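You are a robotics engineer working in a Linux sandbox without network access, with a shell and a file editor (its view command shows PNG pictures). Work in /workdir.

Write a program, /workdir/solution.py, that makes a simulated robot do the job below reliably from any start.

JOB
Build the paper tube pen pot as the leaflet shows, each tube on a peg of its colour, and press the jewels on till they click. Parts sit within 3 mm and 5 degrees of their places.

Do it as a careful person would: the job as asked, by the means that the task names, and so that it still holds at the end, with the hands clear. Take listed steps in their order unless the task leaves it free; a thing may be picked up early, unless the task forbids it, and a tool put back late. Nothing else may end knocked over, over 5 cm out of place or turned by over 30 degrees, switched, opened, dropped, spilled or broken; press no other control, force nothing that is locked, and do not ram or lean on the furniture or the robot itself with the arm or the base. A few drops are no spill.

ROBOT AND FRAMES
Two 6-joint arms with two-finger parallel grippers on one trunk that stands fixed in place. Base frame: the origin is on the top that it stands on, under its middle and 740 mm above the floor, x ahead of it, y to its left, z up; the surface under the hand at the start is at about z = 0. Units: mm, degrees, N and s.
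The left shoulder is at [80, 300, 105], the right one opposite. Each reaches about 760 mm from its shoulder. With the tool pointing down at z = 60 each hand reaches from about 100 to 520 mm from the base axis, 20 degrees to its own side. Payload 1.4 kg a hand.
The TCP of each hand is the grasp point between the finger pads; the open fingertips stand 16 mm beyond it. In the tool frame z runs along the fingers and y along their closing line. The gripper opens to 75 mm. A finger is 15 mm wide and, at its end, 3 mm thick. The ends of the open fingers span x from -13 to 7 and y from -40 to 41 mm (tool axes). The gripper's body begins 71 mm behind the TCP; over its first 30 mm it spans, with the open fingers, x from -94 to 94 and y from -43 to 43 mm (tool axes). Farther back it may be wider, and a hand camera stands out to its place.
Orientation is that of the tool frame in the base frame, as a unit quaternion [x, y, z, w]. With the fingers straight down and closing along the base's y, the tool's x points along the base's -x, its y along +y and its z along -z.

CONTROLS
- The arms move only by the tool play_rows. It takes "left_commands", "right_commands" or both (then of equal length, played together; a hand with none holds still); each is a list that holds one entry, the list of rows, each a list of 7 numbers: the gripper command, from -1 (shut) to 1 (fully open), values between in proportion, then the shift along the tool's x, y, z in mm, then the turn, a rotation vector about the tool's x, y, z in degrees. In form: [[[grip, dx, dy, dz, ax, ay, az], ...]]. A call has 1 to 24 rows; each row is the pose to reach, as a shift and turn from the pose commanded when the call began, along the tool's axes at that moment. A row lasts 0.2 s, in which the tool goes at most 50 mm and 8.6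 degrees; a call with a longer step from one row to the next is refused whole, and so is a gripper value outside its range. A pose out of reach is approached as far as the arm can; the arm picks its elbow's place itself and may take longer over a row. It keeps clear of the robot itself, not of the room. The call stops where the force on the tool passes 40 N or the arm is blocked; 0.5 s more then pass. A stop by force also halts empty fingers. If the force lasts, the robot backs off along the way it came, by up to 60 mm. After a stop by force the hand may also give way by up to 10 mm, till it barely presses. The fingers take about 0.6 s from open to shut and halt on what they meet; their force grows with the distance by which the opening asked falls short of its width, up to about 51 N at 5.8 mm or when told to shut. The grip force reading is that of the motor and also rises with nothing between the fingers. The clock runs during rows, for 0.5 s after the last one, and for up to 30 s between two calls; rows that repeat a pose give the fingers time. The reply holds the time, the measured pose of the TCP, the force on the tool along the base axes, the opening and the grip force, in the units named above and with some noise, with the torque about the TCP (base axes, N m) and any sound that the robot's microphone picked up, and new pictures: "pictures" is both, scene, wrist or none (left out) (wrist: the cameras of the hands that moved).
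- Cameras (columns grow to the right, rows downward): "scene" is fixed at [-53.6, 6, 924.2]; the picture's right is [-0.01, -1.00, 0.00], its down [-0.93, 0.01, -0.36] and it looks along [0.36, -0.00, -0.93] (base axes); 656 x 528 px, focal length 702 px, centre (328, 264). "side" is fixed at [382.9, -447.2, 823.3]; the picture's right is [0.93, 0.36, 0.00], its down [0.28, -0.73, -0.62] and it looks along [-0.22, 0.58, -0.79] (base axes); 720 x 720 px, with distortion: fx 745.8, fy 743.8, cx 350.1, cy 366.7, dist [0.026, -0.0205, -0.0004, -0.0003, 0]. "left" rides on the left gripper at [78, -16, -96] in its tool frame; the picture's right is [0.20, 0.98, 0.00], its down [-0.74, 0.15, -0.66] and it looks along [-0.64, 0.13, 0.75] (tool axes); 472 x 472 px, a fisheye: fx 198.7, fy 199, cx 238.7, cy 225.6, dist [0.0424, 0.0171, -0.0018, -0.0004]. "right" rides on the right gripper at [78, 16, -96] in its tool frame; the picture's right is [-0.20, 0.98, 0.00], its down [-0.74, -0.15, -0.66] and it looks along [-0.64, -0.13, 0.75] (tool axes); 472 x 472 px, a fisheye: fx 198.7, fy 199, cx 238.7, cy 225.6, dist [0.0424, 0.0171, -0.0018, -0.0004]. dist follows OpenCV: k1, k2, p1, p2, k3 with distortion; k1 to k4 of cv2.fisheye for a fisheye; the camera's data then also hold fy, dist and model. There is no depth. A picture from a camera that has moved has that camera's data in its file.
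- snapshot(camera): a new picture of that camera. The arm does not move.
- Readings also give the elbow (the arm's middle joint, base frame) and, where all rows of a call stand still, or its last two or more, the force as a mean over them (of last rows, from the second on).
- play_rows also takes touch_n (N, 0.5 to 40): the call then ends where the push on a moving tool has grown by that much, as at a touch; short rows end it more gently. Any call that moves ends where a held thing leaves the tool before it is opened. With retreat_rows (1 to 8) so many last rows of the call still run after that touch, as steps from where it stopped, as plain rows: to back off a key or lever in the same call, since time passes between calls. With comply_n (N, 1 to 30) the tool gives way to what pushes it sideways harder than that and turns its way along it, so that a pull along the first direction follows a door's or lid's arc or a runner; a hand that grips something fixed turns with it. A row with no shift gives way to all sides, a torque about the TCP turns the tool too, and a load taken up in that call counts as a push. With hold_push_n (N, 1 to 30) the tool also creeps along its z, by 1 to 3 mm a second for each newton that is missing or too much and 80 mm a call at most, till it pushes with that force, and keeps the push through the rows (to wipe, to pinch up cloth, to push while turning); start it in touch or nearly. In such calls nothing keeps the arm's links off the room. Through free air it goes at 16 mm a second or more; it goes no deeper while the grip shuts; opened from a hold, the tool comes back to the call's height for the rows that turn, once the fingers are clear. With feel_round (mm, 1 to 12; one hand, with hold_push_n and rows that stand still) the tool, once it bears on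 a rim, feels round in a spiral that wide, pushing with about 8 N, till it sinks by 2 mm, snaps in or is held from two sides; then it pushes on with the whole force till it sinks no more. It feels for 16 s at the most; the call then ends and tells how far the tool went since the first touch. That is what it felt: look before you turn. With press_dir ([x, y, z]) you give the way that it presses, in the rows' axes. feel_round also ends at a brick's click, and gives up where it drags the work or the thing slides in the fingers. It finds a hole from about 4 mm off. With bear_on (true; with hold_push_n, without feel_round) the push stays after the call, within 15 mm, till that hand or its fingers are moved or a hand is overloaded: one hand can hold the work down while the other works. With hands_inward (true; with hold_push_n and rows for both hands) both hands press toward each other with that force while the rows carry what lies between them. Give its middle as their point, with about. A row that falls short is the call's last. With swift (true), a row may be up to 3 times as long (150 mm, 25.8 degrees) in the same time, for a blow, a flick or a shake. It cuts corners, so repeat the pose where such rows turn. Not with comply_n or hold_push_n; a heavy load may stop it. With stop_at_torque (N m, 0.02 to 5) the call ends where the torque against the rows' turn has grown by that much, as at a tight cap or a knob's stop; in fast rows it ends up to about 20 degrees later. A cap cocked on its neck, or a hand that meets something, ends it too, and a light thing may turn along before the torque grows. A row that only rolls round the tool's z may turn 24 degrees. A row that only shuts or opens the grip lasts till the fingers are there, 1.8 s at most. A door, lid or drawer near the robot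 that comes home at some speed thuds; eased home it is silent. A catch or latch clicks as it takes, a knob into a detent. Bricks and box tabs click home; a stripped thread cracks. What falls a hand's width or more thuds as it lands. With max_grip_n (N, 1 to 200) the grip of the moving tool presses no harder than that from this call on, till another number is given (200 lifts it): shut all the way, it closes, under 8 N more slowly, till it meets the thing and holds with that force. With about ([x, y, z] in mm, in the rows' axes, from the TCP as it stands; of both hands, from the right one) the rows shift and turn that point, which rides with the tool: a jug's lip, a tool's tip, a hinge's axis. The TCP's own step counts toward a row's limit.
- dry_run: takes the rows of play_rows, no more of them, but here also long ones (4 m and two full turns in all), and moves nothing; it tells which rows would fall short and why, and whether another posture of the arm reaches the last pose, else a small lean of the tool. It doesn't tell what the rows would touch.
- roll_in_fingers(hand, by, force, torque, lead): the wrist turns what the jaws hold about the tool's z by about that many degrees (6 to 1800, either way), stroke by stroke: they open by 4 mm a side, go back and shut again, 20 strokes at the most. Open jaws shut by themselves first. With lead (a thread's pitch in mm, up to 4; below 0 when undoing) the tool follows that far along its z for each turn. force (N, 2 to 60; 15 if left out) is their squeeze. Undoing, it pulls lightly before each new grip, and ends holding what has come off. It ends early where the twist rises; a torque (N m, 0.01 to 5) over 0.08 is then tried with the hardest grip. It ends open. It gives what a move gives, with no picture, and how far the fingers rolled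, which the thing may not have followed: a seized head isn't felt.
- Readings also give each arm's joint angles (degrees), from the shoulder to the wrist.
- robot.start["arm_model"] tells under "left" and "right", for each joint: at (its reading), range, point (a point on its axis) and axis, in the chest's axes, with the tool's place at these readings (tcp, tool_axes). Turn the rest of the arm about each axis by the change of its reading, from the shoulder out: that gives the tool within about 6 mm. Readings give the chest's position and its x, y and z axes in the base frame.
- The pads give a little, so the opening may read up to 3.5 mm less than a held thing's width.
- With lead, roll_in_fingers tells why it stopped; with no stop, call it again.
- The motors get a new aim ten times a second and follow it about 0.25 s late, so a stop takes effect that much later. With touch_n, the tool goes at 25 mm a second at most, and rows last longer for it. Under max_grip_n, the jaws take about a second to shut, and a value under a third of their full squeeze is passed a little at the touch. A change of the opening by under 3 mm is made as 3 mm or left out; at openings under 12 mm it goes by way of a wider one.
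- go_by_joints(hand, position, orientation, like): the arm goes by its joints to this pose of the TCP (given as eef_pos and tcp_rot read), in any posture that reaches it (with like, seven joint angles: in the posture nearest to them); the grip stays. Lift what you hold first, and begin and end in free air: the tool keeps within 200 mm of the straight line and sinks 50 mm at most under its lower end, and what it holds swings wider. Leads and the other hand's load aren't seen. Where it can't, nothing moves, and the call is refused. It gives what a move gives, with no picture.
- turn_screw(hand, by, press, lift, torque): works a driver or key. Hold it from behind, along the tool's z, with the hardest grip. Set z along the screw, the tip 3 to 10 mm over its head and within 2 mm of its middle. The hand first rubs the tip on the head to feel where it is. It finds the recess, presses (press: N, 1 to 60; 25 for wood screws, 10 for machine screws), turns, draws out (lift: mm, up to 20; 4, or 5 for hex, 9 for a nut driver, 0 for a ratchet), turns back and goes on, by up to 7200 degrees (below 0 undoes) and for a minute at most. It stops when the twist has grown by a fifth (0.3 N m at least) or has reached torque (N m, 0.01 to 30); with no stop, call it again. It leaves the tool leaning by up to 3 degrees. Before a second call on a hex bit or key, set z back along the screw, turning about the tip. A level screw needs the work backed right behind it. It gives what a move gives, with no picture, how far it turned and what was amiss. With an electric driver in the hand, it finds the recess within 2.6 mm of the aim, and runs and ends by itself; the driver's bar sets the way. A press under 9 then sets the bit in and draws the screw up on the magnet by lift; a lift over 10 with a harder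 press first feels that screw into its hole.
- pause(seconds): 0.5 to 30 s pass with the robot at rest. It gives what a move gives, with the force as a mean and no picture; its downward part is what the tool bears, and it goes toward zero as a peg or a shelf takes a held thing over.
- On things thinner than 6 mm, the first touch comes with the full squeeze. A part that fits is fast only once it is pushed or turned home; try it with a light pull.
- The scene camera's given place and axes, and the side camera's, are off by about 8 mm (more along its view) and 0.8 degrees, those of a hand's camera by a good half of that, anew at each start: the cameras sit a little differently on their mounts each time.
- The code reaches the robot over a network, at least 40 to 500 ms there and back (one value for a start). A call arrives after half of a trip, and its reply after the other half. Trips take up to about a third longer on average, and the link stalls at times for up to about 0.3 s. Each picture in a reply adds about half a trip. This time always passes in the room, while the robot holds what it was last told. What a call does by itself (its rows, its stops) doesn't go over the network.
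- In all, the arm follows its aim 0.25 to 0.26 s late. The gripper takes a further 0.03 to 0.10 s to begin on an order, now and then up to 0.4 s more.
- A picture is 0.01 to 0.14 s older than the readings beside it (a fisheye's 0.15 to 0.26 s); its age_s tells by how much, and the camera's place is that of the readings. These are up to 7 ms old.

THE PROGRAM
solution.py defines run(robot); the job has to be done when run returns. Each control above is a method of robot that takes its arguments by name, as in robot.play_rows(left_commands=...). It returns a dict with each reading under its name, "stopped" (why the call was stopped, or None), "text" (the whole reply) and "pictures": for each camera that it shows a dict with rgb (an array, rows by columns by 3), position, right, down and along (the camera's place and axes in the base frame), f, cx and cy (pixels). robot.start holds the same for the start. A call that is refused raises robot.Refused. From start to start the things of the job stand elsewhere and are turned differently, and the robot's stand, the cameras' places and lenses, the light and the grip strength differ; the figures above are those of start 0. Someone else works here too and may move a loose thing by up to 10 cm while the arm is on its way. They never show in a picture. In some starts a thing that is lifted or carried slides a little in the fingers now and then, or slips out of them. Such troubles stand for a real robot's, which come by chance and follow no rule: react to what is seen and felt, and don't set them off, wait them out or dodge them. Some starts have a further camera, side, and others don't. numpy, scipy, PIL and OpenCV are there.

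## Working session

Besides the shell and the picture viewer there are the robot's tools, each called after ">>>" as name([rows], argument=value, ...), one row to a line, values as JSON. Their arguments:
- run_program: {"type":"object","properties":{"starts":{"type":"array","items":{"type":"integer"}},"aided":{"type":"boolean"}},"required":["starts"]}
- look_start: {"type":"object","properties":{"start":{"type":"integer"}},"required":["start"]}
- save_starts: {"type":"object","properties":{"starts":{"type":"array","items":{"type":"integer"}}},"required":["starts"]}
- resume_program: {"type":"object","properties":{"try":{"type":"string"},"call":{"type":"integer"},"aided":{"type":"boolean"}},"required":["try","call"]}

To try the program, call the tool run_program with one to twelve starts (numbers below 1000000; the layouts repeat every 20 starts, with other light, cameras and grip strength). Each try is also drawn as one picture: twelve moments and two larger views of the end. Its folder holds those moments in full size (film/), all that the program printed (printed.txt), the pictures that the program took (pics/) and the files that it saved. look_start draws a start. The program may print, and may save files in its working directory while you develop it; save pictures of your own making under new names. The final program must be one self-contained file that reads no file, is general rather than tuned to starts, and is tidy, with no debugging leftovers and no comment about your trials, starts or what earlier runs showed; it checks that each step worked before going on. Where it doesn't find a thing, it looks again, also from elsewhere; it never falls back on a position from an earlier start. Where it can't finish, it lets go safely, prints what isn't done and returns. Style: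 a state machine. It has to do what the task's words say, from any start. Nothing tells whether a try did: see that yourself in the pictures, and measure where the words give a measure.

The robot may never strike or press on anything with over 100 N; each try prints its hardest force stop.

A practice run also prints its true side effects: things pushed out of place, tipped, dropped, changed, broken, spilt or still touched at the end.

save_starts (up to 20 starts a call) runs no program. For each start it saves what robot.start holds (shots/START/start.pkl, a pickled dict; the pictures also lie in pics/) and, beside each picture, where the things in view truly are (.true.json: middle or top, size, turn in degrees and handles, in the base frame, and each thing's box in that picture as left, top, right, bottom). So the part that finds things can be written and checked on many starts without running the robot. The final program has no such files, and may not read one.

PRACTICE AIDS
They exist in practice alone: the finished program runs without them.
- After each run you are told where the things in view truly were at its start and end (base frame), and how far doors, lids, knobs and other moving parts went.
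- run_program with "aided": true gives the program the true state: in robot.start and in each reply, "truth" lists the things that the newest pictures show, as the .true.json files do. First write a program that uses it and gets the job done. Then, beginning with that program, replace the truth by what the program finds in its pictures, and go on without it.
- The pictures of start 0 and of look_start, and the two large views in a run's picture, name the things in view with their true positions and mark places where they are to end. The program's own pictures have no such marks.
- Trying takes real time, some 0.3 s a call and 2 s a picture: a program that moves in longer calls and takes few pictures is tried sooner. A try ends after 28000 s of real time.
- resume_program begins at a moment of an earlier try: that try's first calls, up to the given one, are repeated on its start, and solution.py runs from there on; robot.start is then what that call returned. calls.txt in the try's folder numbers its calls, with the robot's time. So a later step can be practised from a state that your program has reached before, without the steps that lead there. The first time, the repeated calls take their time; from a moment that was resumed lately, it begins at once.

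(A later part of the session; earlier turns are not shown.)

```bash
cd /workdir && cat p1_core.py p2_arm.py
```

```text
import copy

import cv2
import numpy as np
from scipy.optimize import least_squares
from scipy.spatial.transform import Rotation

# The kit, in mm, in the mat's frame: origin on the table under the pot's middle,
# u toward the leaflet, v to the left, z up.
MAT_Z = 8.0
MAT_U, MAT_V = (-80.0, 220.0), (-254.0, 254.0)
GRID_U, GRID_V, GRID = (-50.0, 200.0), (-215.0, 235.0), 50.0
BASE_HALF, BASE_Z = 60.0, 22.0
PEARLS, PEARL_Z = 57.4, 23.0
PEG_RING, PEG_Z, SLOT_Z = 41.0, 58.0, 52.0
TUBE_R, TUBE_BORE, TUBE_LEN = 9.8, 7.6, 90.0
RIM_R, RIM_HOLE, RIM_HIGH, RIM_COLLAR = 50.7, 27.0, 18.0, 12.0
STUD_RING, STUD_R, STUD_HIGH = 40.0, 2.8, 5.0
CARD_HALF, CARD_THICK, CARD_LEN = 25.0, 3.0, 120.0
JEWEL_R, JEWEL_COLLAR, JEWEL_TABLE, JEWEL_HIGH = 8.8, 9.0, 4.5, 16.0
LEAFLET_U, LEAFLET_SLOPE = 238.0, 61.0
WALL_U, ELBOW_ROOM = 420.0, 520.0

COLOURS = ("gold", "black", "purple")
UP = np.array([0.0, 0.0, 1.0])
DOWN = np.diag([-1.0, 1.0, -1.0])

# A finger's sections along the tool's z: (z, x of its flared edge, thickness).
FINGER = np.array([[-54, -92, 27], [-42, -75, 20], [-29, -54, 13], [-13, -32, 6.5], [-4, -21.5, 5], [16, -4.5, 2.5]])
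FINGER_FRONT = 7.2
FINGERTIP = np.array([1.0, 0.0, 16.0])
# Outline of the open fingers as the left hand's camera sees it (tool axes).
FINGER_OUTLINE = np.array([
    [[7.5, -50.9, -29.7], [7.4, -44.1, -13.1], [6.7, -39.6, 14.5],
     [5.5, -37.5, 16.0], [-3.4, -37.1, 16.0], [-21.3, -37.2, -3.9]],
    [[-18.5, 37.6, 1.3], [-5.0, 37.6, 16.2], [5.4, 37.5, 16.0],
     [6.8, 39.4, 14.6], [7.8, 43.2, -13.0], [7.8, 49.5, -28.2]]])


class Trouble(Exception):
    """A step did not work."""


# ---------------------------------------------------------------- geometry

def turn(vector):
    return Rotation.from_rotvec(np.asarray(vector, float), degrees=True).as_matrix()


def turn_of(matrix):
    return Rotation.from_matrix(matrix).as_rotvec(degrees=True)


def pose(place=(0, 0, 0), axes=np.eye(3)):
    """A 4 x 4 pose, or a stack of them."""
    out = np.zeros(np.broadcast_shapes(np.shape(place)[:-1], np.shape(axes)[:-2]) + (4, 4))
    out[..., :3, :3], out[..., :3, 3], out[..., 3, 3] = axes, place, 1
    return out


def inverse(t):
    return pose(-t[:3, :3].T @ t[:3, 3], t[:3, :3].T)


def apply(t, points):
    place = t[:3, 3] if t.ndim == 2 else t[..., None, :3, 3]
    return np.asarray(points, float) @ np.swapaxes(t[..., :3, :3], -1, -2) + place


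def shifted(t, by):
    return pose(t[..., :3, 3] + by, t[..., :3, :3])


def nudged(t, by):
    """Shift by[:3] and turn by[3:] about the pose's own origin, along the outer axes."""
    return pose(t[:3, 3] + by[..., :3], turn(by[..., 3:]) @ t[:3, :3])


def gap(a, b):
    """The nudge that takes pose a to pose b."""
    return np.r_[b[:3, 3] - a[:3, 3], turn_of(b[:3, :3] @ a[:3, :3].T)]


def tool_axes(heading, pitch):
    """Fingers down and leaning by pitch toward heading, closing level."""
    return turn(np.multiply.outer(heading, UP)) @ turn(np.multiply.outer(pitch, [0, -1, 0])) @ DOWN


def spun(angles):
    """Poses turned about z by these angles."""
    return pose(axes=turn(np.multiply.outer(angles, UP)))


def grid(*axes):
    return np.stack(np.meshgrid(*axes, indexing="ij"), -1).reshape(-1, len(axes)).astype(float)


def length(v):
    return np.linalg.norm(v, axis=-1)


def unit(v):
    return v / (np.linalg.norm(v, axis=-1, keepdims=True) + 1e-12)


def circle(radius, z=0.0, count=24, start=0.0):
    a = np.radians(start) + np.arange(count) * 2 * np.pi / count
    return np.stack([radius * np.cos(a), radius * np.sin(a), np.full(count, z)], -1)


def wrap(angle, period=360.0):
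    return (angle + period / 2) % period - period / 2


# ---------------------------------------------------------------- cameras

def sample(image, pixels):
    pixels = np.asarray(pixels, np.float32)
    flat = pixels.reshape(-1, 2)
    padded = np.vstack([flat, np.zeros((1000 - len(flat) % 1000, 2), np.float32)])
    out = cv2.remap(image, padded.reshape(-1, 1000, 2), None, cv2.INTER_LINEAR)
    out = out.reshape((-1,) + image.shape[2:])[:len(flat)]
    return out.reshape(pixels.shape[:-1] + image.shape[2:])


class View:
    """A picture with its lens and the camera's pose."""

    def __init__(self, picture):
        self.rgb = picture["rgb"].astype(np.float32)
        self.smooth = cv2.GaussianBlur(self.rgb, (0, 0), 0.6)
        self.logs = np.log(self.smooth + 12)
        axes = np.array([picture["right"], picture["down"], picture["along"]], float).T
        self.pose = pose(picture["position"], Rotation.from_matrix(axes).as_matrix())
        self.focal = np.array([picture["f"], picture.get("fy", picture["f"])])
        self.centre = np.array([picture["cx"], picture["cy"]])
        self.dist = np.r_[picture.get("dist", []), np.zeros(5)][:5]
        self.fisheye = picture.get("model") == "fisheye"
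        self.tool, self.opening, self.sure = None, 0.0, True

    def at(self, new_pose):
        other = copy.copy(self)
        other.pose = new_pose
        return other

    @property
    def eye(self):
        return self.pose[:3, 3]

    def _bend(self, x, y):
        k, r2 = self.dist, x * x + y * y
        return (1 + r2 * (k[0] + r2 * (k[1] + r2 * k[4])),
                2 * k[2] * x * y + k[3] * (r2 + 2 * x * x),
                k[2] * (r2 + 2 * y * y) + 2 * k[3] * x * y)

    def _stretch(self, angle):
        k, a2 = self.dist, np.minimum(angle * angle, 2.5)
        return 1 + a2 * (k[0] + a2 * (k[1] + a2 * (k[2] + a2 * k[3])))

    def project(self, points):
        v = (np.asarray(points, float) - self.eye) @ self.pose[:3, :3]
        if self.fisheye:
            r = np.hypot(v[..., 0], v[..., 1]) + 1e-9
            angle = np.arctan2(r, v[..., 2])
            flat = v[..., :2] * (angle * self._stretch(angle) / r)[..., None]
        else:
            x, y = v[..., 0] / v[..., 2], v[..., 1] / v[..., 2]
            gain, dx, dy = self._bend(x, y)
            flat = np.stack([x * gain + dx, y * gain + dy], -1)
        return flat * self.focal + self.centre

    def own_rays(self, pixels):
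        flat = (np.asarray(pixels, float) - self.centre) / self.focal
        if self.fisheye:
            angle = r = np.hypot(flat[..., 0], flat[..., 1]) + 1e-9
            for _ in range(8):
                angle = r / self._stretch(angle)
            return np.concatenate([flat * (np.sin(angle) / r)[..., None], np.cos(angle)[..., None]], -1)
        x, y = flat[..., 0], flat[..., 1]
        for _ in range(6):
            gain, dx, dy = self._bend(x, y)
            x, y = (flat[..., 0] - dx) / gain, (flat[..., 1] - dy) / gain
        return unit(np.stack([x, y, np.ones_like(x)], -1))

    def on_level(self, pixels, z):
        rays = self.own_rays(pixels) @ self.pose[:3, :3].T
        return self.eye + rays * ((z - self.eye[2]) / np.minimum(rays[..., 2], -1e-3))[..., None]

    def shows(self, pixels):
        size = np.array(self.rgb.shape[1::-1])
        inside = ((pixels > 2) & (pixels < size - 3)).all(-1)
        if self.fisheye:
            inside &= np.linalg.norm(pixels - self.centre, axis=-1) < 0.49 * size[0]
        return inside

    def colours(self, points):
        return sample(self.rgb, self.project(points))

    def hand_mask(self):
        """The pixels that the camera's own hand covers."""
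        mask = np.zeros(self.rgb.shape[:2], np.uint8)
        if self.tool is not None:
            half = self.opening / 2
            shapes = [[[x, s * (half + y), z] for z, back, thick in pair for x in (back, FINGER_FRONT) for y in (0, thick)]
                      for pair in zip(FINGER[:-1], FINGER[1:]) for s in (1, -1)]
            for corners in shapes + [grid([-94, 8], np.linspace(-66, 66, 5), [-54, -75, -135])]:
                pixels = self.project(apply(self.tool, corners)).astype(np.int32)
                cv2.fillConvexPoly(mask, cv2.convexHull(pixels), 255)
        return cv2.dilate(mask, np.ones((5, 5), np.uint8))


# ---------------------------------------------------------------- where a camera is, by the mat's grid

def is_mat_blue(c):
    r, g, b = c[..., 0], c[..., 1], c[..., 2]
    return (b > 1.25 * r + 4) & (g > 1.1 * r) & (b > 1.1 * g) & (g - r > 0.25 * (b - r))


def on_open_mat(p, margin=0.0):
    u, v = p[..., 0], p[..., 1]
    return ((u > MAT_U[0] + margin) & (u < MAT_U[1] - margin) & (np.abs(v) < MAT_V[1] - margin)
            & (np.maximum(np.abs(u), np.abs(v)) > BASE_HALF - 3))


class GridMarks:
    """The thin light lines on blue in one picture, as rays in the camera's axes."""

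    def __init__(self, view):
        smooth = cv2.GaussianBlur(view.rgb, (0, 0), 0.8)
        light = np.log(cv2.GaussianBlur(view.rgb @ np.float32([0.6, 0.4, 0]), (0, 0), 1.0) + 12)
        d1, d2 = np.float32([[-0.5, 0, 0.5]]), np.float32([[1, -2, 1]])
        gx, gy, xx, yy = (cv2.filter2D(light, -1, k) for k in (d1, d1.T, d2, d2.T))
        xy = cv2.filter2D(gx, -1, d1.T)
        bend = (xx + yy) / 2 - np.hypot((xx - yy) / 2, xy)
        at = np.nonzero(bend < -0.02)
        angle = 0.5 * np.arctan2(-2 * xy[at], (yy - xx)[at])
        normal = np.stack([np.cos(angle), np.sin(angle)], -1)
        step = -((gx[at] * normal[:, 0] + gy[at] * normal[:, 1]) / bend[at])[:, None] * normal
        pixels = np.stack(at[::-1], -1) + step
        a, b, mid = (sample(smooth, pixels + s * normal) for s in (2.7, -2.7, 0))
        good = ((np.abs(step).max(1) < 0.55) & is_mat_blue(a) & is_mat_blue(b)
                & (mid[:, 0] > np.maximum(a[:, 0], b[:, 0]) + 3)
                & (np.abs(np.log((a[:, 2] + 5) / (b[:, 2] + 5))) < 0.2))
        pixels, normal = pixels[good], normal[good]
        self.count = len(pixels)
        self.rays = np.array([view.own_rays(pixels + s) for s in (0, 0.5 * normal, normal[:, ::-1] * [0.5, -0.5])])
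        blue = cv2.erode(is_mat_blue(smooth).astype(np.uint8), np.ones((3, 3), np.uint8))
        self.blue = view.own_rays(np.argwhere(blue[::6, ::6])[:, ::-1] * 6.0)

    @staticmethod
    def hits(places, axes, rays):
        v = rays @ np.swapaxes(axes, 1, 2)
        return v * ((MAT_Z - places[:, 2:3]) / np.minimum(v[..., 2], -0.01))[..., None]

    def settle(self, places, axes, scales, count=None):
        """Pull several guesses of the camera's pose onto the grid; rate each."""
        rays = self.rays[:, np.linspace(0, self.count - 1, min(count or self.count, self.count)).astype(int)]
        prior = np.diag([15.0 ** -2] * 3 + [5.0 ** -2] * 3)
        x = np.zeros((len(places), 6))
        for scale in scales:
            p, r = places + x[:, :3], turn(x[:, 3:]) @ axes
            v, across, along = (self.hits(p, r, k) for k in rays)
            across, along, spot = 2 * (across - v), 2 * (along - v), p[:, None] + v
            runs_u = np.abs(along[..., 0]) > np.abs(along[..., 1])
            value, step_a, step_b, reach = (np.where(runs_u, k[..., 1], k[..., 0]) for k in (spot, across, along, v))
            first, last = (np.where(runs_u, GRID_V[i], GRID_U[i]) for i in (0, 1))
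            line = np.clip(first + np.round((value - first) / GRID) * GRID, first, last)
            per_pixel = np.hypot(step_a, step_b) + 1e-6
            miss = (value - line) / per_pixel
            slope = np.stack([~runs_u, runs_u, -reach / v[..., 2]], -1)
            jac = np.concatenate([slope, np.radians(np.cross(v, slope))], -1) / per_pixel[..., None]
            usable = on_open_mat(spot, 13) & (np.abs(step_b) < 0.45 * np.hypot(along[..., 0], along[..., 1]))
            weighted = np.swapaxes(jac * (4 * usable / (1 + (miss / scale) ** 2) ** 2)[..., None], 1, 2)
            info = weighted @ jac + prior
            x = x - np.linalg.solve(info, weighted @ miss[..., None] + (x @ prior)[..., None])[..., 0]
        p, r = places + x[:, :3], turn(x[:, 3:]) @ axes
        return p, r, (usable & (np.abs(miss) < 0.8)).mean(1), info

    def blue_share(self, places, axes):
        return on_open_mat(places[:, None] + self.hits(places, axes, self.blue), -4).mean(1)

    def best(self, places, axes, handicap=0.0):
        """(pose, covariance) of the guess that fits best, or None."""
        if self.count < 80:
            return None
        p, r, share, _ = self.settle(places, axes, (6, 6, 4, 3, 2, 1.2, 0.8), 250)
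        k = np.argmax(share + self.blue_share(p, r) - (handicap(p, r) if handicap else 0))
        p, r, share, info = self.settle(p[k:k + 1], r[k:k + 1], (1.5, 1, 0.7, 0.6, 0.6))
        if share[0] < 0.55 or share[0] * self.count < 70:
            return None
        return pose(p[0], r[0]), np.linalg.inv(info[0])


def find_mat(view):
    """The mat's pose in the base frame and the fixed camera's pose over the mat; None if it isn't seen."""
    marks = GridMarks(view)
    if marks.count < 150:
        return None
    eye, axes = view.eye[None], view.pose[None, :3, :3]
    spots, _, ahead = (eye + marks.hits(eye, axes, k)[0] for k in marks.rays)
    along = ahead - spots
    heading = np.degrees(np.angle(np.exp(4j * np.arctan2(along[:, 1], along[:, 0])).sum())) / 4
    guesses = []
    for quarter in range(4):
        r = turn([0, 0, heading + 90 * quarter])
        own, runs = spots @ r, np.abs(along @ r)
        middle = np.median(own, 0)
        origin = []
        for i, first in enumerate((GRID_U[0], GRID_V[0])):
            phase = np.angle(np.exp(2j * np.pi * own[runs[:, i] < runs[:, 1 - i], i] / GRID).sum())
            zero = phase * GRID / (2 * np.pi) - first
            origin.append(zero + GRID * (np.round((middle[i] - zero) / GRID) + np.arange(-5, 6)))
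        guesses += [pose(r @ [u, v, 0], r) for u in origin[0] for v in origin[1]]
    eyes = np.array([inverse(g) @ view.pose for g in guesses])
    eyes = eyes[np.argsort(-marks.blue_share(eyes[:, :3, 3], eyes[:, :3, :3]))[:12]]
    found = marks.best(eyes[:, :3, 3], eyes[:, :3, :3])
    if found is None:
        return None
    mat = view.pose @ inverse(found[0])
    level = turn([0, 0, np.degrees(np.arctan2(mat[1, 0], mat[0, 0]))])
    return pose((view.eye - level @ found[0][:3, 3]) * [1, 1, 0], level), found[0]


def locate(view, pivot, wide):
    """The camera's true pose near view.pose, which is mostly wrong by a turn about pivot."""
    angles = np.array([-6, -3, 0, 3, 6.0]) if wide else np.array([-1.5, 0, 1.5])
    turns = turn(grid(angles, angles, angles))
    places, axes = pivot + turns @ (view.eye - pivot), turns @ view.pose[:3, :3]
    own_pivot = apply(inverse(view.pose), pivot)
    marks = GridMarks(view)

    def handicap(p, r):
        return (np.linalg.norm(p + r @ own_pivot - pivot, axis=1) / (250.0 if wide else 60.0)) ** 2

    found = marks.best(places, axes, handicap)
    if found is not None and wide:
        steps = np.array([[u, v, 0] for u in (0, -GRID, GRID) for v in (0, -GRID, GRID)])
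        found = marks.best(found[0][:3, 3] + steps, np.tile(found[0][:3, :3], (9, 1, 1)), handicap)
    return found


def fit_mount(view, mirror):
    """The hand camera's true pose on the tool, from the open fingers' outline in view."""
    spots, runs = [], []
    for finger in FINGER_OUTLINE * [1, mirror, 1]:
        for a, b in zip(finger[:-1], finger[1:]):
            count = int(np.clip(np.linalg.norm(b - a) / 1.5, 3, 10))
            spots.append(a + (np.arange(count)[:, None] + 0.5) / count * (b - a))
            runs.append(np.tile(unit(b - a), (count, 1)))
    spots, runs = np.vstack(spots), np.vstack(runs)
    normal = mirror * unit(view.project(spots + 0.1 * runs) - view.project(spots))[:, ::-1] * [1, -1]
    light = cv2.GaussianBlur(view.rgb.max(2), (0, 0), 0.6)
    logs = np.log(light + 10)
    wide = np.arange(-12, 12.1, 1.0)
    tries = grid(wide, wide, np.arange(-15, 15.1, 3)) @ view.pose[:3, :3].T
    pixels = view.project(spots[None] - tries[:, None])
    rating = np.clip(sample(logs, pixels + 1.5 * normal) - sample(logs, pixels - 1.5 * normal), -0.3, 0.5).mean(1)
    x = np.r_[tries[np.argmax(rating)], 0, 0, 0]
    steps = np.arange(-2.5, 2.51, 0.25)
    for _ in range(3):
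        pixels = view.at(nudged(view.pose, x)).project(spots)
        profile = sample(light, pixels[:, None] + steps[:, None] * normal[:, None])
        rise = np.maximum(np.diff(profile, axis=1), 0) ** 2
        edge = pixels + ((rise * (steps[1:] - 0.125)).sum(1) / (rise.sum(1) + 1e-6))[:, None] * normal
        weight = np.clip((profile[:, -1] - profile[:, 0]) / 25, 0, 1)

        def misses(y):
            off = ((view.at(nudged(view.pose, y)).project(spots) - edge) * normal).sum(1)
            return np.r_[weight * off / 0.3, y[:3] / 20, y[3:] / 0.2]

        x = least_squares(misses, x, loss="cauchy").x
    return nudged(view.pose, x), rating.max()


# ---------------------------------------------------------------- arms

class Chain:
    """An arm's links, from the robot's arm model, in the base frame."""

    def __init__(self, model, chest):
        used = [i for i, (low, high) in enumerate(model["range"]) if high > low]
        self.range = np.array(model["range"], float)[used]
        self.at = np.array(model["at"], float)[used]
        self.points = np.array(model["point"], float)[used] + chest
        self.axes = unit(np.array(model["axis"], float)[used])
        self.tool = pose(np.array(model["tcp"]) + chest,
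                         Rotation.from_matrix(np.array(model["tool_axes"]).T).as_matrix())
        self.square = np.array([0, 0, 90, 90, 90, 0.0])
        tool, p, a = self.forward(self.square)
        self.foot = p[0]
        self.signs = np.sign([a[0, 2], a[1, 1], a[2, 1], a[3, 1], a[4, 0], a[5, 2]])
        wrist = np.array([p[5, 0], p[5, 1], p[4, 2]])
        self.wrist = apply(inverse(tool), wrist)
        self.shoulder, self.upper, self.fore, self.neck = (
            complex(d[0], d[2]) for d in (p[1] - p[0], p[2] - p[1], p[3] - p[2], wrist - p[3]))

    def forward(self, joints):
        """Tool pose, and a point and the axis of each joint."""
        t, points, axes = np.eye(4), [], []
        for point, axis, angle in zip(self.points, self.axes, joints - self.at):
            points.append(apply(t, point))
            axes.append(t[:3, :3] @ axis)
            r = cv2.Rodrigues(axis * np.radians(angle))[0]
            t = t @ pose(point - r @ point, r)
        return t @ self.tool, np.array(points), np.array(axes)

    def solve(self, tools):
        """For tool poses: the joint angles (nan if too far), and the points that the arm's links run through."""
        wrist = tools[:, :3, 3] + tools[:, :3, :3] @ self.wrist
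        d = wrist - self.foot
        swing = np.arctan2(d[:, 1], d[:, 0])
        own = turn(np.degrees(-swing)[:, None] * UP) @ tools[:, :3, :3] @ DOWN
        pitch = np.arctan2(own[:, 0, 2], own[:, 2, 2])
        lean = -np.arcsin(np.clip(own[:, 1, 2], -1, 1))
        roll = np.arctan2(own[:, 1, 0], own[:, 1, 1])
        end = np.hypot(d[:, 0], d[:, 1]) + 1j * d[:, 2] - self.neck * np.exp(-1j * pitch)
        span = end - self.shoulder
        cosine = (abs(span) ** 2 + abs(self.upper) ** 2 - abs(self.fore) ** 2) / (2 * abs(span) * abs(self.upper))
        upper = abs(self.upper) * np.exp(1j * (np.angle(span) + np.arccos(np.clip(cosine, -1, 1))))
        first, second = -np.angle(upper / self.upper), -np.angle((span - upper) / self.fore)
        turns = np.stack([swing, first, second - first, pitch - second, lean, roll], -1)
        joints = self.square + self.signs * np.degrees(turns)
        joints[np.abs(cosine) > 0.985] = np.nan
        centre = np.hypot(d[:, 0], d[:, 1]) + 1j * d[:, 2]
        flat = np.stack([0 * end - 40j, 0 * end + self.shoulder, self.shoulder + upper, end, centre,
                         centre + 60 * np.exp(-1j * pitch)], 1)
        return joints, self.foot + np.stack([flat.real * np.cos(swing)[:, None], flat.real * np.sin(swing)[:, None],
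                                             flat.imag], -1)

    def room(self, joints):
        """Degrees to the nearest joint limit."""
        return np.nan_to_num(np.minimum(joints - self.range[:, 0], self.range[:, 1] - joints).min(-1), nan=-90.0)


class Drift:
    """How the tool's true pose departs from the read one, learnt from the hand's pictures."""

    SPREAD = np.r_[[1.5] * 6, [0.4] * 3, [2.0] * 3, [2.0] * 3, [10.0] * 3, [0.8] * 3]
    LOCAL = np.diag([0.8 ** 2] * 3 + [0.15 ** 2] * 3)
    PLAY = np.diag([0.5 ** 2] * 3 + [0.1 ** 2] * 3)
    GUESS = np.diag([1.5 ** 2] * 3 + [0.4 ** 2] * 3)

    def __init__(self, chain):
        self.chain, self.seen, self.weights = chain, [], None

    def _terms(self, read):
        joints = np.nan_to_num(self.chain.solve(read[None])[0][0], nan=45.0)
        _, points, axes = self.chain.forward(joints)
        place, r, eye, none = read[:3, 3], read[:3, :3], np.eye(3), np.zeros((3, 3))
        by_joint = np.hstack([np.radians(np.cross(axes, place - points)), axes])
        sag = by_joint[1:4] * np.linalg.norm((place - points[1:4])[:, :2], axis=1)[:, None] / 200
        columns = np.vstack([by_joint, sag, np.hstack([r.T, none]), np.hstack([none, r.T]), np.hstack([eye, none]),
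                             np.hstack([np.radians(np.cross(eye, place - [280, 0, 0])), eye])])
        return columns.T * self.SPREAD, joints

    def _link(self, terms, joints):
        near = np.exp(-(((joints[:, None] - self.joints[None]) / 18.0) ** 2).sum(-1) / 2)
        return terms @ self.terms.T + np.kron(near, self.LOCAL)

    def learn(self, read, true, doubt):
        self.seen = self.seen[-39:] + [(*self._terms(read), gap(read, true), doubt + self.PLAY)]
        self.terms = np.vstack([s[0] for s in self.seen])
        self.joints = np.array([s[1] for s in self.seen])
        link = self._link(self.terms, self.joints)
        for i, s in enumerate(self.seen):
            link[6 * i:6 * i + 6, 6 * i:6 * i + 6] += s[3]
        self.weights = np.linalg.solve(link, np.concatenate([s[2] for s in self.seen]))

    def error(self, read):
        if self.weights is None:
            return np.zeros(6)
        terms, joints = self._terms(read)
        return self._link(terms, joints[None]) @ self.weights

    def true_of(self, read):
        return nudged(read, self.error(read))

    def read_of(self, true):
        read = true
        for _ in range(3):
            read = nudged(true, -self.error(read))
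        return read


class Arm:
    """One arm, moved by true tool poses in the mat's frame."""

    def __init__(self, robot, name, mat):
        self.robot, self.name, self.mat = robot, name, mat
        self.side = 1 if name == "left" else -1
        self.chain = Chain(robot.start["arm_model"][name], np.array(robot.start["chest position"]))
        self.drift = Drift(self.chain)
        self.foot = apply(inverse(mat), self.chain.foot)
        self.ahead = -np.degrees(np.arctan2(mat[1, 0], mat[0, 0]))
        self.reply, self.unseen = robot.start, None
        self.grip = 1.0
        self.given_mount = self.mount = inverse(self.read) @ View(robot.start["pictures"][name]).pose
        self.tool = inverse(mat) @ self.read

    def reading(self, what):
        return self.reply[f"{self.name}_{what}"]

    @property
    def read(self):
        return pose(self.reading("eef_pos"), Rotation.from_quat(self.reading("tcp_rot")).as_matrix())

    @property
    def opening(self):
        return self.reading("opening")

    def posture(self, tools):
        """For true tool poses: degrees to the nearest joint limit, the roll, and the links' points."""
        joints, links = self.chain.solve(self.mat @ tools)
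        read, true = self.chain.solve(np.array([self.read, self.mat @ self.tool]))[0]
        joints += np.clip(np.nan_to_num(read - true), -7, 7)
        return self.chain.room(joints), joints[:, 5], apply(inverse(self.mat), links)

    def play(self, goals, opening=None, speed=35.0, rest=1, look=True, **options):
        """Run through goals (poses as read); returns why it ended early, if it did."""
        if opening is not None:
            self.grip = float(np.clip(opening / 37.5 - 1, -1, 1))
        stations, last = [], self.read
        for goal in goals:
            d = gap(last, goal)
            count = int(max(1, np.ceil(length(d[:3]) / speed), np.ceil(length(d[3:]) / 7)))
            stations += [nudged(last, d * k / count) for k in range(1, count + 1)]
            last = goal
        stations += [last] * rest
        why, command = None, self.read
        while stations and not why:
            now, stations = stations[:24], stations[24:]
            steps = inverse(command) @ np.array(now)
            rows = [[self.grip, *map(float, t[:3, 3]), *map(float, turn_of(t[:3, :3]))] for t in steps]
            self.reply = self.robot.play_rows(**{f"{self.name}_commands": [rows]}, **options,
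                                              pictures="wrist" if look and not stations else "none")
            self.unseen = self.reply.get("pictures", {}).get(self.name)
            command, why = now[-1], self.reply["stopped"]
            if not why and "hold_push_n" not in options and length(gap(command, self.read)[:3]) > 9:
                why = "the arm fell short"
        self.tool = inverse(self.mat) @ self.drift.true_of(self.read)
        return why

    def go(self, tools, **options):
        """Move through true poses, beginning from where the tool is now known to be."""
        odd = gap(self.drift.read_of(self.mat @ self.tool), self.read)
        fades = [np.exp(-length(t[:3, 3] - self.tool[:3, 3]) / 60) for t in tools]
        return self.play([nudged(self.drift.read_of(self.mat @ t), odd * k) for t, k in zip(tools, fades)], **options)

    def picture(self):
        """The picture that came with the last move, or a new one."""
        picture, self.unseen = self.unseen, None
        return View(picture or self.robot.snapshot(camera=self.name)["pictures"][self.name])

    def calibrate(self, views):
        """Find the camera's place on the tool in pictures of the open fingers."""
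        mean = views[0].at(self.given_mount)
        mean.rgb = np.mean([v.rgb for v in views], 0)
        mount, rating = fit_mount(mean, self.side)
        if rating > 0.25:
            self.mount = mount
        return rating > 0.25

    def see(self, view=None):
        """A picture of the hand's camera, posed by the mat's grid, which also corrects self.tool."""
        view = view or self.picture()
        read = view.pose @ inverse(self.given_mount)
        tool = guess = inverse(self.mat) @ self.drift.true_of(read)
        view = view.at(guess @ self.mount)
        trained = len(self.drift.seen) > 2
        found = locate(view, guess[:3, 3], wide=not trained)
        if found is not None:
            tool = found[0] @ inverse(self.mount)
            lever = np.eye(6)
            lever[:3, 3:] = np.radians(np.cross(np.eye(3), tool[:3, 3] - found[0][:3, 3])).T
            carry = np.kron(np.eye(2), self.mat[:3, :3]) @ lever
            doubt = 2 * carry @ found[1] @ carry.T
            if trained and length(gap(guess, tool)[:3]) > 15:
                tool, found = guess, None
            else:
                self.drift.learn(read, self.mat @ tool, doubt)
                trust = np.linalg.solve(2 * lever @ found[1] @ lever.T + Drift.GUESS, gap(guess, tool))
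                tool = nudged(guess, Drift.GUESS @ trust) if trained else tool
        self.tool = tool
        view = view.at(tool @ self.mount)
        view.tool, view.opening, view.sure = tool, self.opening, found is not None
        return view
```

```bash
cd /workdir && cat p3_parts.py p4_space.py p6_job.py
```

```text
# ---------------------------------------------------------------- parts (own frame: origin under the middle, z up)

def hoop(radius, z, count, facing=None, eye=None):
    """Points and directions along a level circle; facing +1 or -1 keeps the half toward or away from the eye."""
    points = circle(radius, z, count)
    both = np.stack([points, np.cross(UP, points) / radius], 1)
    return both if facing is None else both[facing * points[:, :2] @ unit(eye[:2]) > 0.15 * radius]


def stretch(a, b, count):
    a, b = np.asarray(a, float), np.asarray(b, float)
    return np.stack([a + (np.arange(count)[:, None] + 0.5) / count * (b - a), np.tile(unit(b - a), (count, 1))], 1)


def flanks(radius, low, high, count, eye):
    """The two sides of an upright cylinder's outline."""
    far = length(eye[:2])
    if far < 1.3 * radius:
        return np.zeros((0, 2, 3))
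    angles = np.arctan2(eye[1], eye[0]) + np.array([1, -1]) * np.arccos(radius / far)
    feet = radius * np.stack([np.cos(angles), np.sin(angles), 0 * angles], -1)
    return np.vstack([stretch(p + low * UP, p + high * UP, count) for p in feet])


def with_radius(points, radius):
    return np.c_[points, np.full(len(points), radius)]


def post(a, b, radius, top):
    return [*a[:2], *b[:2], radius, top]


def grips(pitches, spot, depth, heading=0.0):
    """Tool poses at these pitches, the pads centred on spot and their lowest corner depth below it."""
    pitches = np.asarray(pitches, float)
    tip = np.stack([0.5 * depth * (np.tan(np.radians(pitches)) - np.tan(np.radians(41 - pitches))), 0 * pitches,
                    5.5 * np.sin(np.radians(pitches)) - depth], -1)
    axes = tool_axes(0 * pitches, pitches)
    return pose(spot) @ spun(heading) @ pose(tip - axes @ FINGERTIP, axes)


class Part:
    """A piece of the kit, and how it is handled.

    grips: tool poses that hold it; turns: angles about its axis that change nothing; width: between the pads;
    opening, squeeze: of the fingers; lift, drop: heights of the straight way up from its stand and down to its place.
    """

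    ridge = False

    def __init__(self, place, colour=None):
        self.pose, self.colour, self.placed = place, colour, False

    @property
    def spot(self):
        return self.pose[:3, 3]

    @property
    def tilt(self):
        return np.degrees(np.arccos(np.clip(self.pose[2, 2], -1, 1)))

    def posts(self):
        return [post(p, p, r, p[2] + r) for p, r in zip(apply(self.pose, self.balls[:, :3]), self.balls[:, 3])]


class Base(Part):
    name, ridge = "base", True

    def outline(self, eye):
        corners = circle(PEARLS * 2 ** 0.5, PEARL_Z - MAT_Z, 4, 45)
        return np.vstack([stretch(a, b, 47) for a, b in zip(corners, np.roll(corners, 1, 0))])

    def pegs(self):
        return apply(self.pose, circle(PEG_RING, BASE_Z - MAT_Z, 12, 15))

    def posts(self):
        corners = apply(self.pose, circle(30 * 2 ** 0.5, 0, 4, 45))
        return ([post(a, b, 31, BASE_Z) for a, b in zip(corners, np.roll(corners, 1, 0))]
                + [post(p, p, 7, PEG_Z) for p in self.pegs()]
                + [post(*apply(self.pose, [[0, -20, 0], [0, 20, 0]]), 7, SLOT_Z)])


class Tube(Part):
    name, width, opening, squeeze, high = "tube", 2 * TUBE_R, 36.0, 12.0, TUBE_LEN
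    grips = grips([14, 22, 30, 38, 46, 6], [0, 0, TUBE_LEN - 8], 8.5)
    turns, lift, drop = np.arange(0, 360, 15.0), (0, 20, 55, 102), (20, 45, 100)
    balls = np.vstack([with_radius(grid([0], [0], np.linspace(TUBE_R, TUBE_LEN - TUBE_R, 9)), TUBE_R),
                       with_radius(circle(TUBE_R - 2, 2, 8), 2)])

    def outline(self, eye):
        top = [hoop(TUBE_R, TUBE_LEN, 24), hoop(TUBE_BORE, TUBE_LEN, 20)] if eye[2] > TUBE_LEN else [
            hoop(TUBE_R, TUBE_LEN, 40, 1, eye)]
        foot = [hoop(TUBE_R, 0, 40, 1, eye)] if eye[2] > 0 else [hoop(TUBE_R, 0, 24), hoop(TUBE_BORE, 0, 20)]
        return np.vstack(top + foot + [flanks(TUBE_R, 2, TUBE_LEN - 2, 24, eye)])

    def posts(self):
        a, b = apply(self.pose, [[0, 0, 0], [0, 0, TUBE_LEN]])
        return [post(a, b, TUBE_R, max(a[2], b[2]) + TUBE_R * np.sin(np.radians(self.tilt)))]


class Rim(Part):
    name, width, opening, squeeze, high = "rim", 27.0, 44.0, 30.0, RIM_HIGH + STUD_HIGH
    grips = np.vstack([spun(a) @ grips([14, 22, 30, 38, 6], [39.5, 0, RIM_HIGH], 12.5, h)
                       for a in np.arange(0, 90, 15.0) for h in (90.0, -90.0)])
    turns, lift, drop = np.arange(0, 360, 90.0), (0, 14, 40, 80, 128), (0, 15, 36)
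    balls = np.vstack([with_radius(circle(RIM_R - 3, RIM_HIGH - 1, 36), 6), with_radius(circle(29, 3, 24), 3)])

    def outline(self, eye):
        return np.vstack([hoop(RIM_R, RIM_HIGH, 72), hoop(RIM_HOLE, RIM_HIGH, 60)])

    def studs(self):
        return apply(self.pose, circle(STUD_RING, RIM_HIGH, 4, 45))

    def posts(self):
        ring = apply(self.pose, circle(40, RIM_HIGH, 16))
        return [post(a, b, 12.5, max(a[2], b[2])) for a, b in zip(ring, np.roll(ring, 1, 0))]


class Divider(Part):
    name, width, opening, squeeze, high = "divider", CARD_THICK, 22.0, 40.0, CARD_LEN
    grips = grips([22, 30, 38, 46, 54, 14], [0, 0, CARD_LEN - 9], 9.0, 90.0)
    turns, lift, drop = np.array([0, 180.0]), (0, 25, 55), (0, 30, 70, 110)
    balls = with_radius(grid([0], np.linspace(-22, 22, 6), np.linspace(3, CARD_LEN - 3, 12)), 3)

    def outline(self, eye):
        front, y, top = np.sign(eye[0]) * CARD_THICK / 2, CARD_HALF, CARD_LEN
        sides = [stretch([x, s * y, 4], [x, s * y, top - 4], 30)
                 for s in (1, -1) for x in [-front if s * eye[1] > y else front]]
        return np.vstack(sides + [stretch([x, 4 - y, z], [x, y - 4, z], 16) for x, z in ((-front, top), (front, 0))])

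    def posts(self):
        if self.tilt > 20:
            return super().posts()
        ends = apply(self.pose, grid([0], [-CARD_HALF + 1, CARD_HALF - 1], [CARD_LEN]))
        return [post(*ends, 2, ends[:, 2].max())]


class Jewel(Part):
    name, width, opening, squeeze, high = "jewel", 2 * JEWEL_R, 32.0, 45.0, JEWEL_HIGH
    grips = grips([14, 22, 30, 38, 6], [0, 0, 7], 5.0)
    turns, lift, drop = np.arange(0, 360, 15.0), (0, 14, 40, 80, 130), (0, 14, 36)
    balls = np.vstack([[0, 0, 8, 8.5], with_radius(circle(JEWEL_R - 3, 3, 8), 3)])

    def outline(self, eye):
        return np.vstack([hoop(JEWEL_R, 0, 36, 1, eye), flanks(JEWEL_R, 0, JEWEL_COLLAR, 4, eye),
                          hoop(JEWEL_R - 0.7, JEWEL_COLLAR, 30, 1, eye), hoop(JEWEL_TABLE, JEWEL_HIGH, 20, -1, eye)])

    def posts(self):
        middle = apply(self.pose, [0, 0, 8])
        return [post(middle, middle, JEWEL_R + 0.5, middle[2] + 8)]


# ---------------------------------------------------------------- free space

def finger_at(z):
    return np.interp(z, FINGER[:, 0], FINGER[:, 1]), np.interp(z, FINGER[:, 0], FINGER[:, 2])


def hand_balls(opening, camera):
    """The hand as balls (x, y, z, radius) in the tool's frame: finely, and in a few big ones."""
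    fine = []
    for z in (16, 11, 6, 1, -4, -10, -16, -23, -30, -38, -46, -54):
        back, thick = finger_at(z)
        xs = np.linspace(back, FINGER_FRONT, int((FINGER_FRONT - back) / (5.0 if z > -12 else 9.0)) + 2)
        faces = [s * (opening / 2 + t) for s in (1, -1) for t in (0, thick)]
        fine.append(grid(xs, faces, [z], [np.clip(-z / 12, 0, 3)]))
    wide = max(43.0, opening / 2 + 28) - 9
    fine.append(grid(np.linspace(-85, -1, 7), np.linspace(-wide, wide, 7), [-65], [14]))
    big = np.array([[-43, 0, -100, 42], [-43, 0, -135, 40], [*camera + [5, 0, -3], 25]]
                   + [[*k * camera + (1 - k) * np.array([-12, 0, -125]), 12] for k in (0.2, 0.4, 0.6, 0.8)])
    coarse = [grid([-78, -8], [-wide + 5, 0, wide - 5], [-62], [22]), grid([-6], [-opening / 2, opening / 2], [0], [18])]
    return np.vstack(fine + [big]), np.vstack(coarse + [big])


def link_balls(links):
    """An arm as balls, from its links' points: foot and upper arm (8), then forearm and wrist."""
    foot, shoulder, elbow, end, wrist, knuckle = np.moveaxis(links, -2, 0)
    balls = [(foot, 46)] + [(shoulder + k * (elbow - shoulder), r)
                            for k, r in zip(np.linspace(0, 1, 7), (46, 40, 38, 38, 38, 46, 52))]
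    balls += [(elbow + k * (end - elbow), 48) for k in np.linspace(0.2, 1, 5)] + [(wrist, 45), (knuckle, 42)]
    return np.stack([np.concatenate([p, np.full(p.shape[:-1] + (1,), r)], -1) for p, r in balls], -2)


def carried(tools, balls):
    places = apply(tools, balls[:, :3])
    return np.concatenate([places, np.broadcast_to(balls[:, 3:], places.shape[:-1] + (1,))], -1)


def between(a, b):
    """The least gap between two sets of balls, for each of a stack of them."""
    a, b = a[..., :, None, :], b[..., None, :, :]
    return (length(a[..., :3] - b[..., :3]) - a[..., 3] - b[..., 3]).min((-1, -2))


def post_gaps(points, posts):
    """The distance to the nearest post. A post stands on a stretch: (u, v, u, v, radius, top)."""
    points = points.astype(np.float32)
    out = np.full(points.shape[:-1], 99.0, np.float32)
    for u0, v0, u1, v1, radius, top in np.float32(posts):
        near = ((points[..., 2] < top + 70) & (np.abs(points[..., 0] - (u0 + u1) / 2) < abs(u1 - u0) / 2 + radius + 70)
                & (np.abs(points[..., 1] - (v0 + v1) / 2) < abs(v1 - v0) / 2 + radius + 70))
        u, v, z = (points[near] - np.float32([u0, v0, top])).T
        k = np.clip((u * (u1 - u0) + v * (v1 - v0)) / ((u1 - u0) ** 2 + (v1 - v0) ** 2 + 1e-6), 0, 1)
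        aside = np.hypot(u - k * (u1 - u0), v - k * (v1 - v0)) - radius
        out[near] = np.minimum(out[near], np.hypot(np.maximum(aside, 0), np.maximum(z, 0))
                               + np.minimum(np.maximum(aside, z), 0))
    return out


class Space:
    """What one arm has to keep clear of, with what it holds."""

    def __init__(self, arm, other, posts, opening, load=None):
        self.arm, self.posts = arm, posts
        self.fine, self.coarse = hand_balls(opening, arm.mount[:3, 3])
        self.load = np.zeros((0, 4)) if load is None else load
        self.trunk = inverse(arm.mat)[:2, 3]
        self.sideways = max(ELBOW_ROOM, abs(arm.foot[1]) + 95)
        self.other = np.vstack([link_balls(other.posture(other.tool[None])[2][0]),
                                carried(other.tool, hand_balls(other.opening, other.mount[:3, 3])[1])])

    def clearance(self, tools):
        """The least gap in mm for each tool pose, less a margin to the robot itself; and the joints' room."""
        room, _, links = self.arm.posture(tools)
        out = np.full(len(tools), -99.0)
        fit = room > -15
        if fit.any():
            tools, links = tools[fit], link_balls(links[fit])
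            hand = carried(tools, np.vstack([self.coarse, self.load[::3]]))
            balls = np.concatenate([carried(tools, np.vstack([self.fine, self.load])), links[:, 4:]], 1)
            slope = np.radians(LEAFLET_SLOPE)
            leaflet = (LEAFLET_U - balls[..., 0]) * np.sin(slope) + balls[..., 2] * np.cos(slope)
            things = np.minimum.reduce([post_gaps(balls[..., :3], self.posts), leaflet, WALL_U - balls[..., 0],
                                        balls[..., 2] - MAT_Z + 3, self.sideways - np.abs(balls[..., 1])])
            whole = np.concatenate([hand, links[:, 3:]], 1)
            trunk = post_gaps(whole[..., :3], [[*self.trunk, *self.trunk, r, top] for r, top in ((52, 115), (24, 900))])
            body = np.minimum.reduce([between(hand, links[:, :8]), between(whole, self.other) - 12,
                                      (trunk - whole[..., 3]).min(1) - 6])
            out[fit] = np.minimum((things - balls[..., 3]).min(1), body - 6)
        return out, room

    def cost(self, tools, margin):
        """How ill each pose suits the arm and its camera; infinite if it is out of reach or nearer than margin."""
        gaps, room = self.clearance(tools)
        roll = self.arm.posture(tools)[1]
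        eyes = tools @ self.arm.mount
        rays = unit(grid(np.linspace(-1.2, 1.2, 7), [-1.6, -1.0, -0.6, -0.3], [1]))
        floor = eyes[:, None, :3, 3] + GridMarks.hits(eyes[:, :3, 3], eyes[:, :3, :3], rays)
        blind = np.maximum(0.4 - on_open_mat(floor, 10).mean(1), 0)
        cost = (np.clip(1 - (gaps - margin) / 10, 0, 1) ** 2 * 3 + np.clip(1 - room / 12, 0, 1) ** 2 * 3
                + (roll / 90) ** 2 + 8 * blind)
        return np.where((gaps >= margin) & (room > 2.5), cost, np.inf)

    def _polar(self, tool):
        d = tool[:3, 3] - self.arm.foot * [1, 1, 0]
        swing = self.arm.ahead + wrap(np.degrees(np.arctan2(d[1], d[0])) - self.arm.ahead)
        own = Rotation.from_matrix(turn(-swing * UP) @ tool[:3, :3] @ DOWN)
        return np.r_[swing, np.hypot(d[0], d[1]), d[2], own.as_euler("ZYX", degrees=True)]

    def tools_at(self, polar):
        """Tool poses from (swing, reach, height, heading off the swing, minus pitch, lean)."""
        swing = spun(polar[:, 0])
        own = pose(polar[:, [1, 1, 2]] * [1, 0, 1], Rotation.from_euler("ZYX", polar[:, 3:], degrees=True).as_matrix() @ DOWN)
        return shifted(swing @ own, self.arm.foot * [1, 1, 0])

    def _leg(self, a, b, step):
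        size = np.abs(b - a) * [np.radians(max(a[1], b[1])), 1, 1, 2.2, 2.2, 2.2]
        count = int(max(length(size[:3]), length(size[3:])) / step) + 1
        return self.tools_at(a + np.arange(1, count + 1)[:, None] / count * (b - a))

    def route(self, goal, margin=8.0):
        """Tool poses that lead clear of everything from where the tool is to goal."""
        start, end = self._polar(self.arm.tool), self._polar(goal)
        gaps, rooms = self.clearance(np.array([self.arm.tool, goal]))
        if rooms[1] < 0:
            raise Trouble("that place is out of reach")
        tight, cramped = np.minimum(gaps - 1, margin), min(rooms.min() - 0.5, 2)
        ways = [[start, end]]
        for rise, pitch in grid([0, 15, 30, 50, 75, 105], [0, 12, 24]):
            top = max(start[2], end[2]) + rise
            ways.append([start] + [np.r_[c[:2], top, c[3], c[4] - pitch, c[5]] for c in (start, end)] + [end])
        chance = np.random.default_rng(0)
        for spread in np.linspace(0.4, 1.6, 300):
            jolts = chance.normal(size=(3, 6)) * [8, 35, 35, 20, 10, 0] * spread + [0, 0, 25, 0, -8, 0]
            ways.append([start, start + jolts[0] * 0.6, (start + end) / 2 + jolts[1], end + jolts[2] * 0.6, end])
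        for way in ways:
            for i, (a, b) in enumerate(zip(way[:-1], way[1:])):
                tools = self._leg(a, b, 9.0)
                need = np.full(len(tools), margin)
                for k, leg in ((0, 0), (1, len(way) - 2)):
                    if i == leg:
                        off = length(tools[:, :3, 3] - (self.arm.tool, goal)[k][:3, 3])
                        need = np.minimum(need, tight[k] + 0.4 * np.maximum(off - 30, 0))
                gaps, rooms = self.clearance(tools)
                if (gaps < need).any() or rooms.min() < cramped:
                    break
            else:
                legs = [self._leg(a, b, 30.0) for a, b in zip(way[:-1], way[1:]) if np.abs(a - b).max() > 0.1]
                return [t for leg in legs for t in (*leg, leg[-1])]
        raise Trouble("there is no free way")


# ---------------------------------------------------------------- the job

class Cell:
    """The two arms and what is known of the kit."""

    def __init__(self, robot, mat, scene_pose):
        self.robot, self.scene_pose = robot, scene_pose
        self.arms = [Arm(robot, name, mat) for name in ("left", "right")]
        self.base, self.parts, self.fixtures = None, [], []

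    def other(self, arm):
        return self.arms[arm is self.arms[0]]

    def posts(self, skip=()):
        if self.base is None:
            return [post([u, -200], [u, 200], 60, MAT_Z + CARD_LEN) for u in (-10, 100)]
        return self.fixtures + [p for part in [self.base] + self.parts if part not in skip for p in part.posts()]

    def space(self, arm, opening=None, skip=(), load=None):
        return Space(arm, self.other(arm), self.posts(skip), arm.opening if opening is None else opening, load)

    def scene(self):
        view = View(self.robot.snapshot(camera="scene")["pictures"]["scene"]).at(self.scene_pose)
        found = GridMarks(view).best(view.eye[None], view.pose[None, :3, :3])
        return view if found is None else view.at(found[0])

    def travel(self, arm, goal, space=None, margin=8.0, **options):
        why = arm.go((space or self.space(arm)).route(goal, margin), **options)
        if why:
            raise Trouble(f"the {arm.name} arm was stopped on its way: {why}")

    def vantage(self, arm, spot, height=200.0, margin=12.0, shun=()):
        """A free pose from which the hand's camera looks down on spot, from another side than those in shun."""
        picks = grid([0, -40, 40], [0, -40, 40], np.arange(0, 360, 20), [12, 22, 34])
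        tools = pose(np.c_[picks[:, :2] + spot[:2], np.full(len(picks), height)], tool_axes(picks[:, 2], picks[:, 3]))
        cost = self.space(arm).cost(tools, margin) + length(picks[:, :2]) / 40 + picks[:, 3] / 30
        for eye in shun:
            cost += 6 * np.exp(-(length((tools @ arm.mount)[:, :3, 3] - eye) / 90) ** 2)
        return tools[cost.argmin()] if np.isfinite(cost.min()) else None

    def park(self, arm):
        """Take the arm as far from the work as it can go."""
        space = self.space(arm)
        picks = grid(arm.ahead + arm.side * np.arange(-120, 46, 15), [210, 250, 290], [215, 260], [0], [-20, -32], [0])
        tools = space.tools_at(picks)
        cost = space.cost(tools, 15.0) / 10 - length(tools[:, :2, 3] - [30, 0]) / 50 + picks[:, 1] / 60
        if np.isfinite(cost.min()) and length(tools[cost.argmin(), :3, 3] - arm.tool[:3, 3]) > 30:
            self.travel(arm, tools[cost.argmin()], space, 12.0, look=False)

    def calibrate(self, arm):
        """Look over the arm's half of the mat; returns the pictures."""
        views = []
        for u, v in ((140, 140), (0, 170), (20, 30), (150, 20)):
            goal = self.vantage(arm, np.array([u, arm.side * v]), margin=25.0)
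            if goal is not None:
                self.travel(arm, goal, margin=20.0, opening=75)
                views.append(arm.picture())
        if not views or not arm.calibrate(views):
            raise Trouble(f"the {arm.name} camera doesn't see its fingers")
        for view in views:
            arm.see(view)
        return [arm.see(view) for view in views]
```

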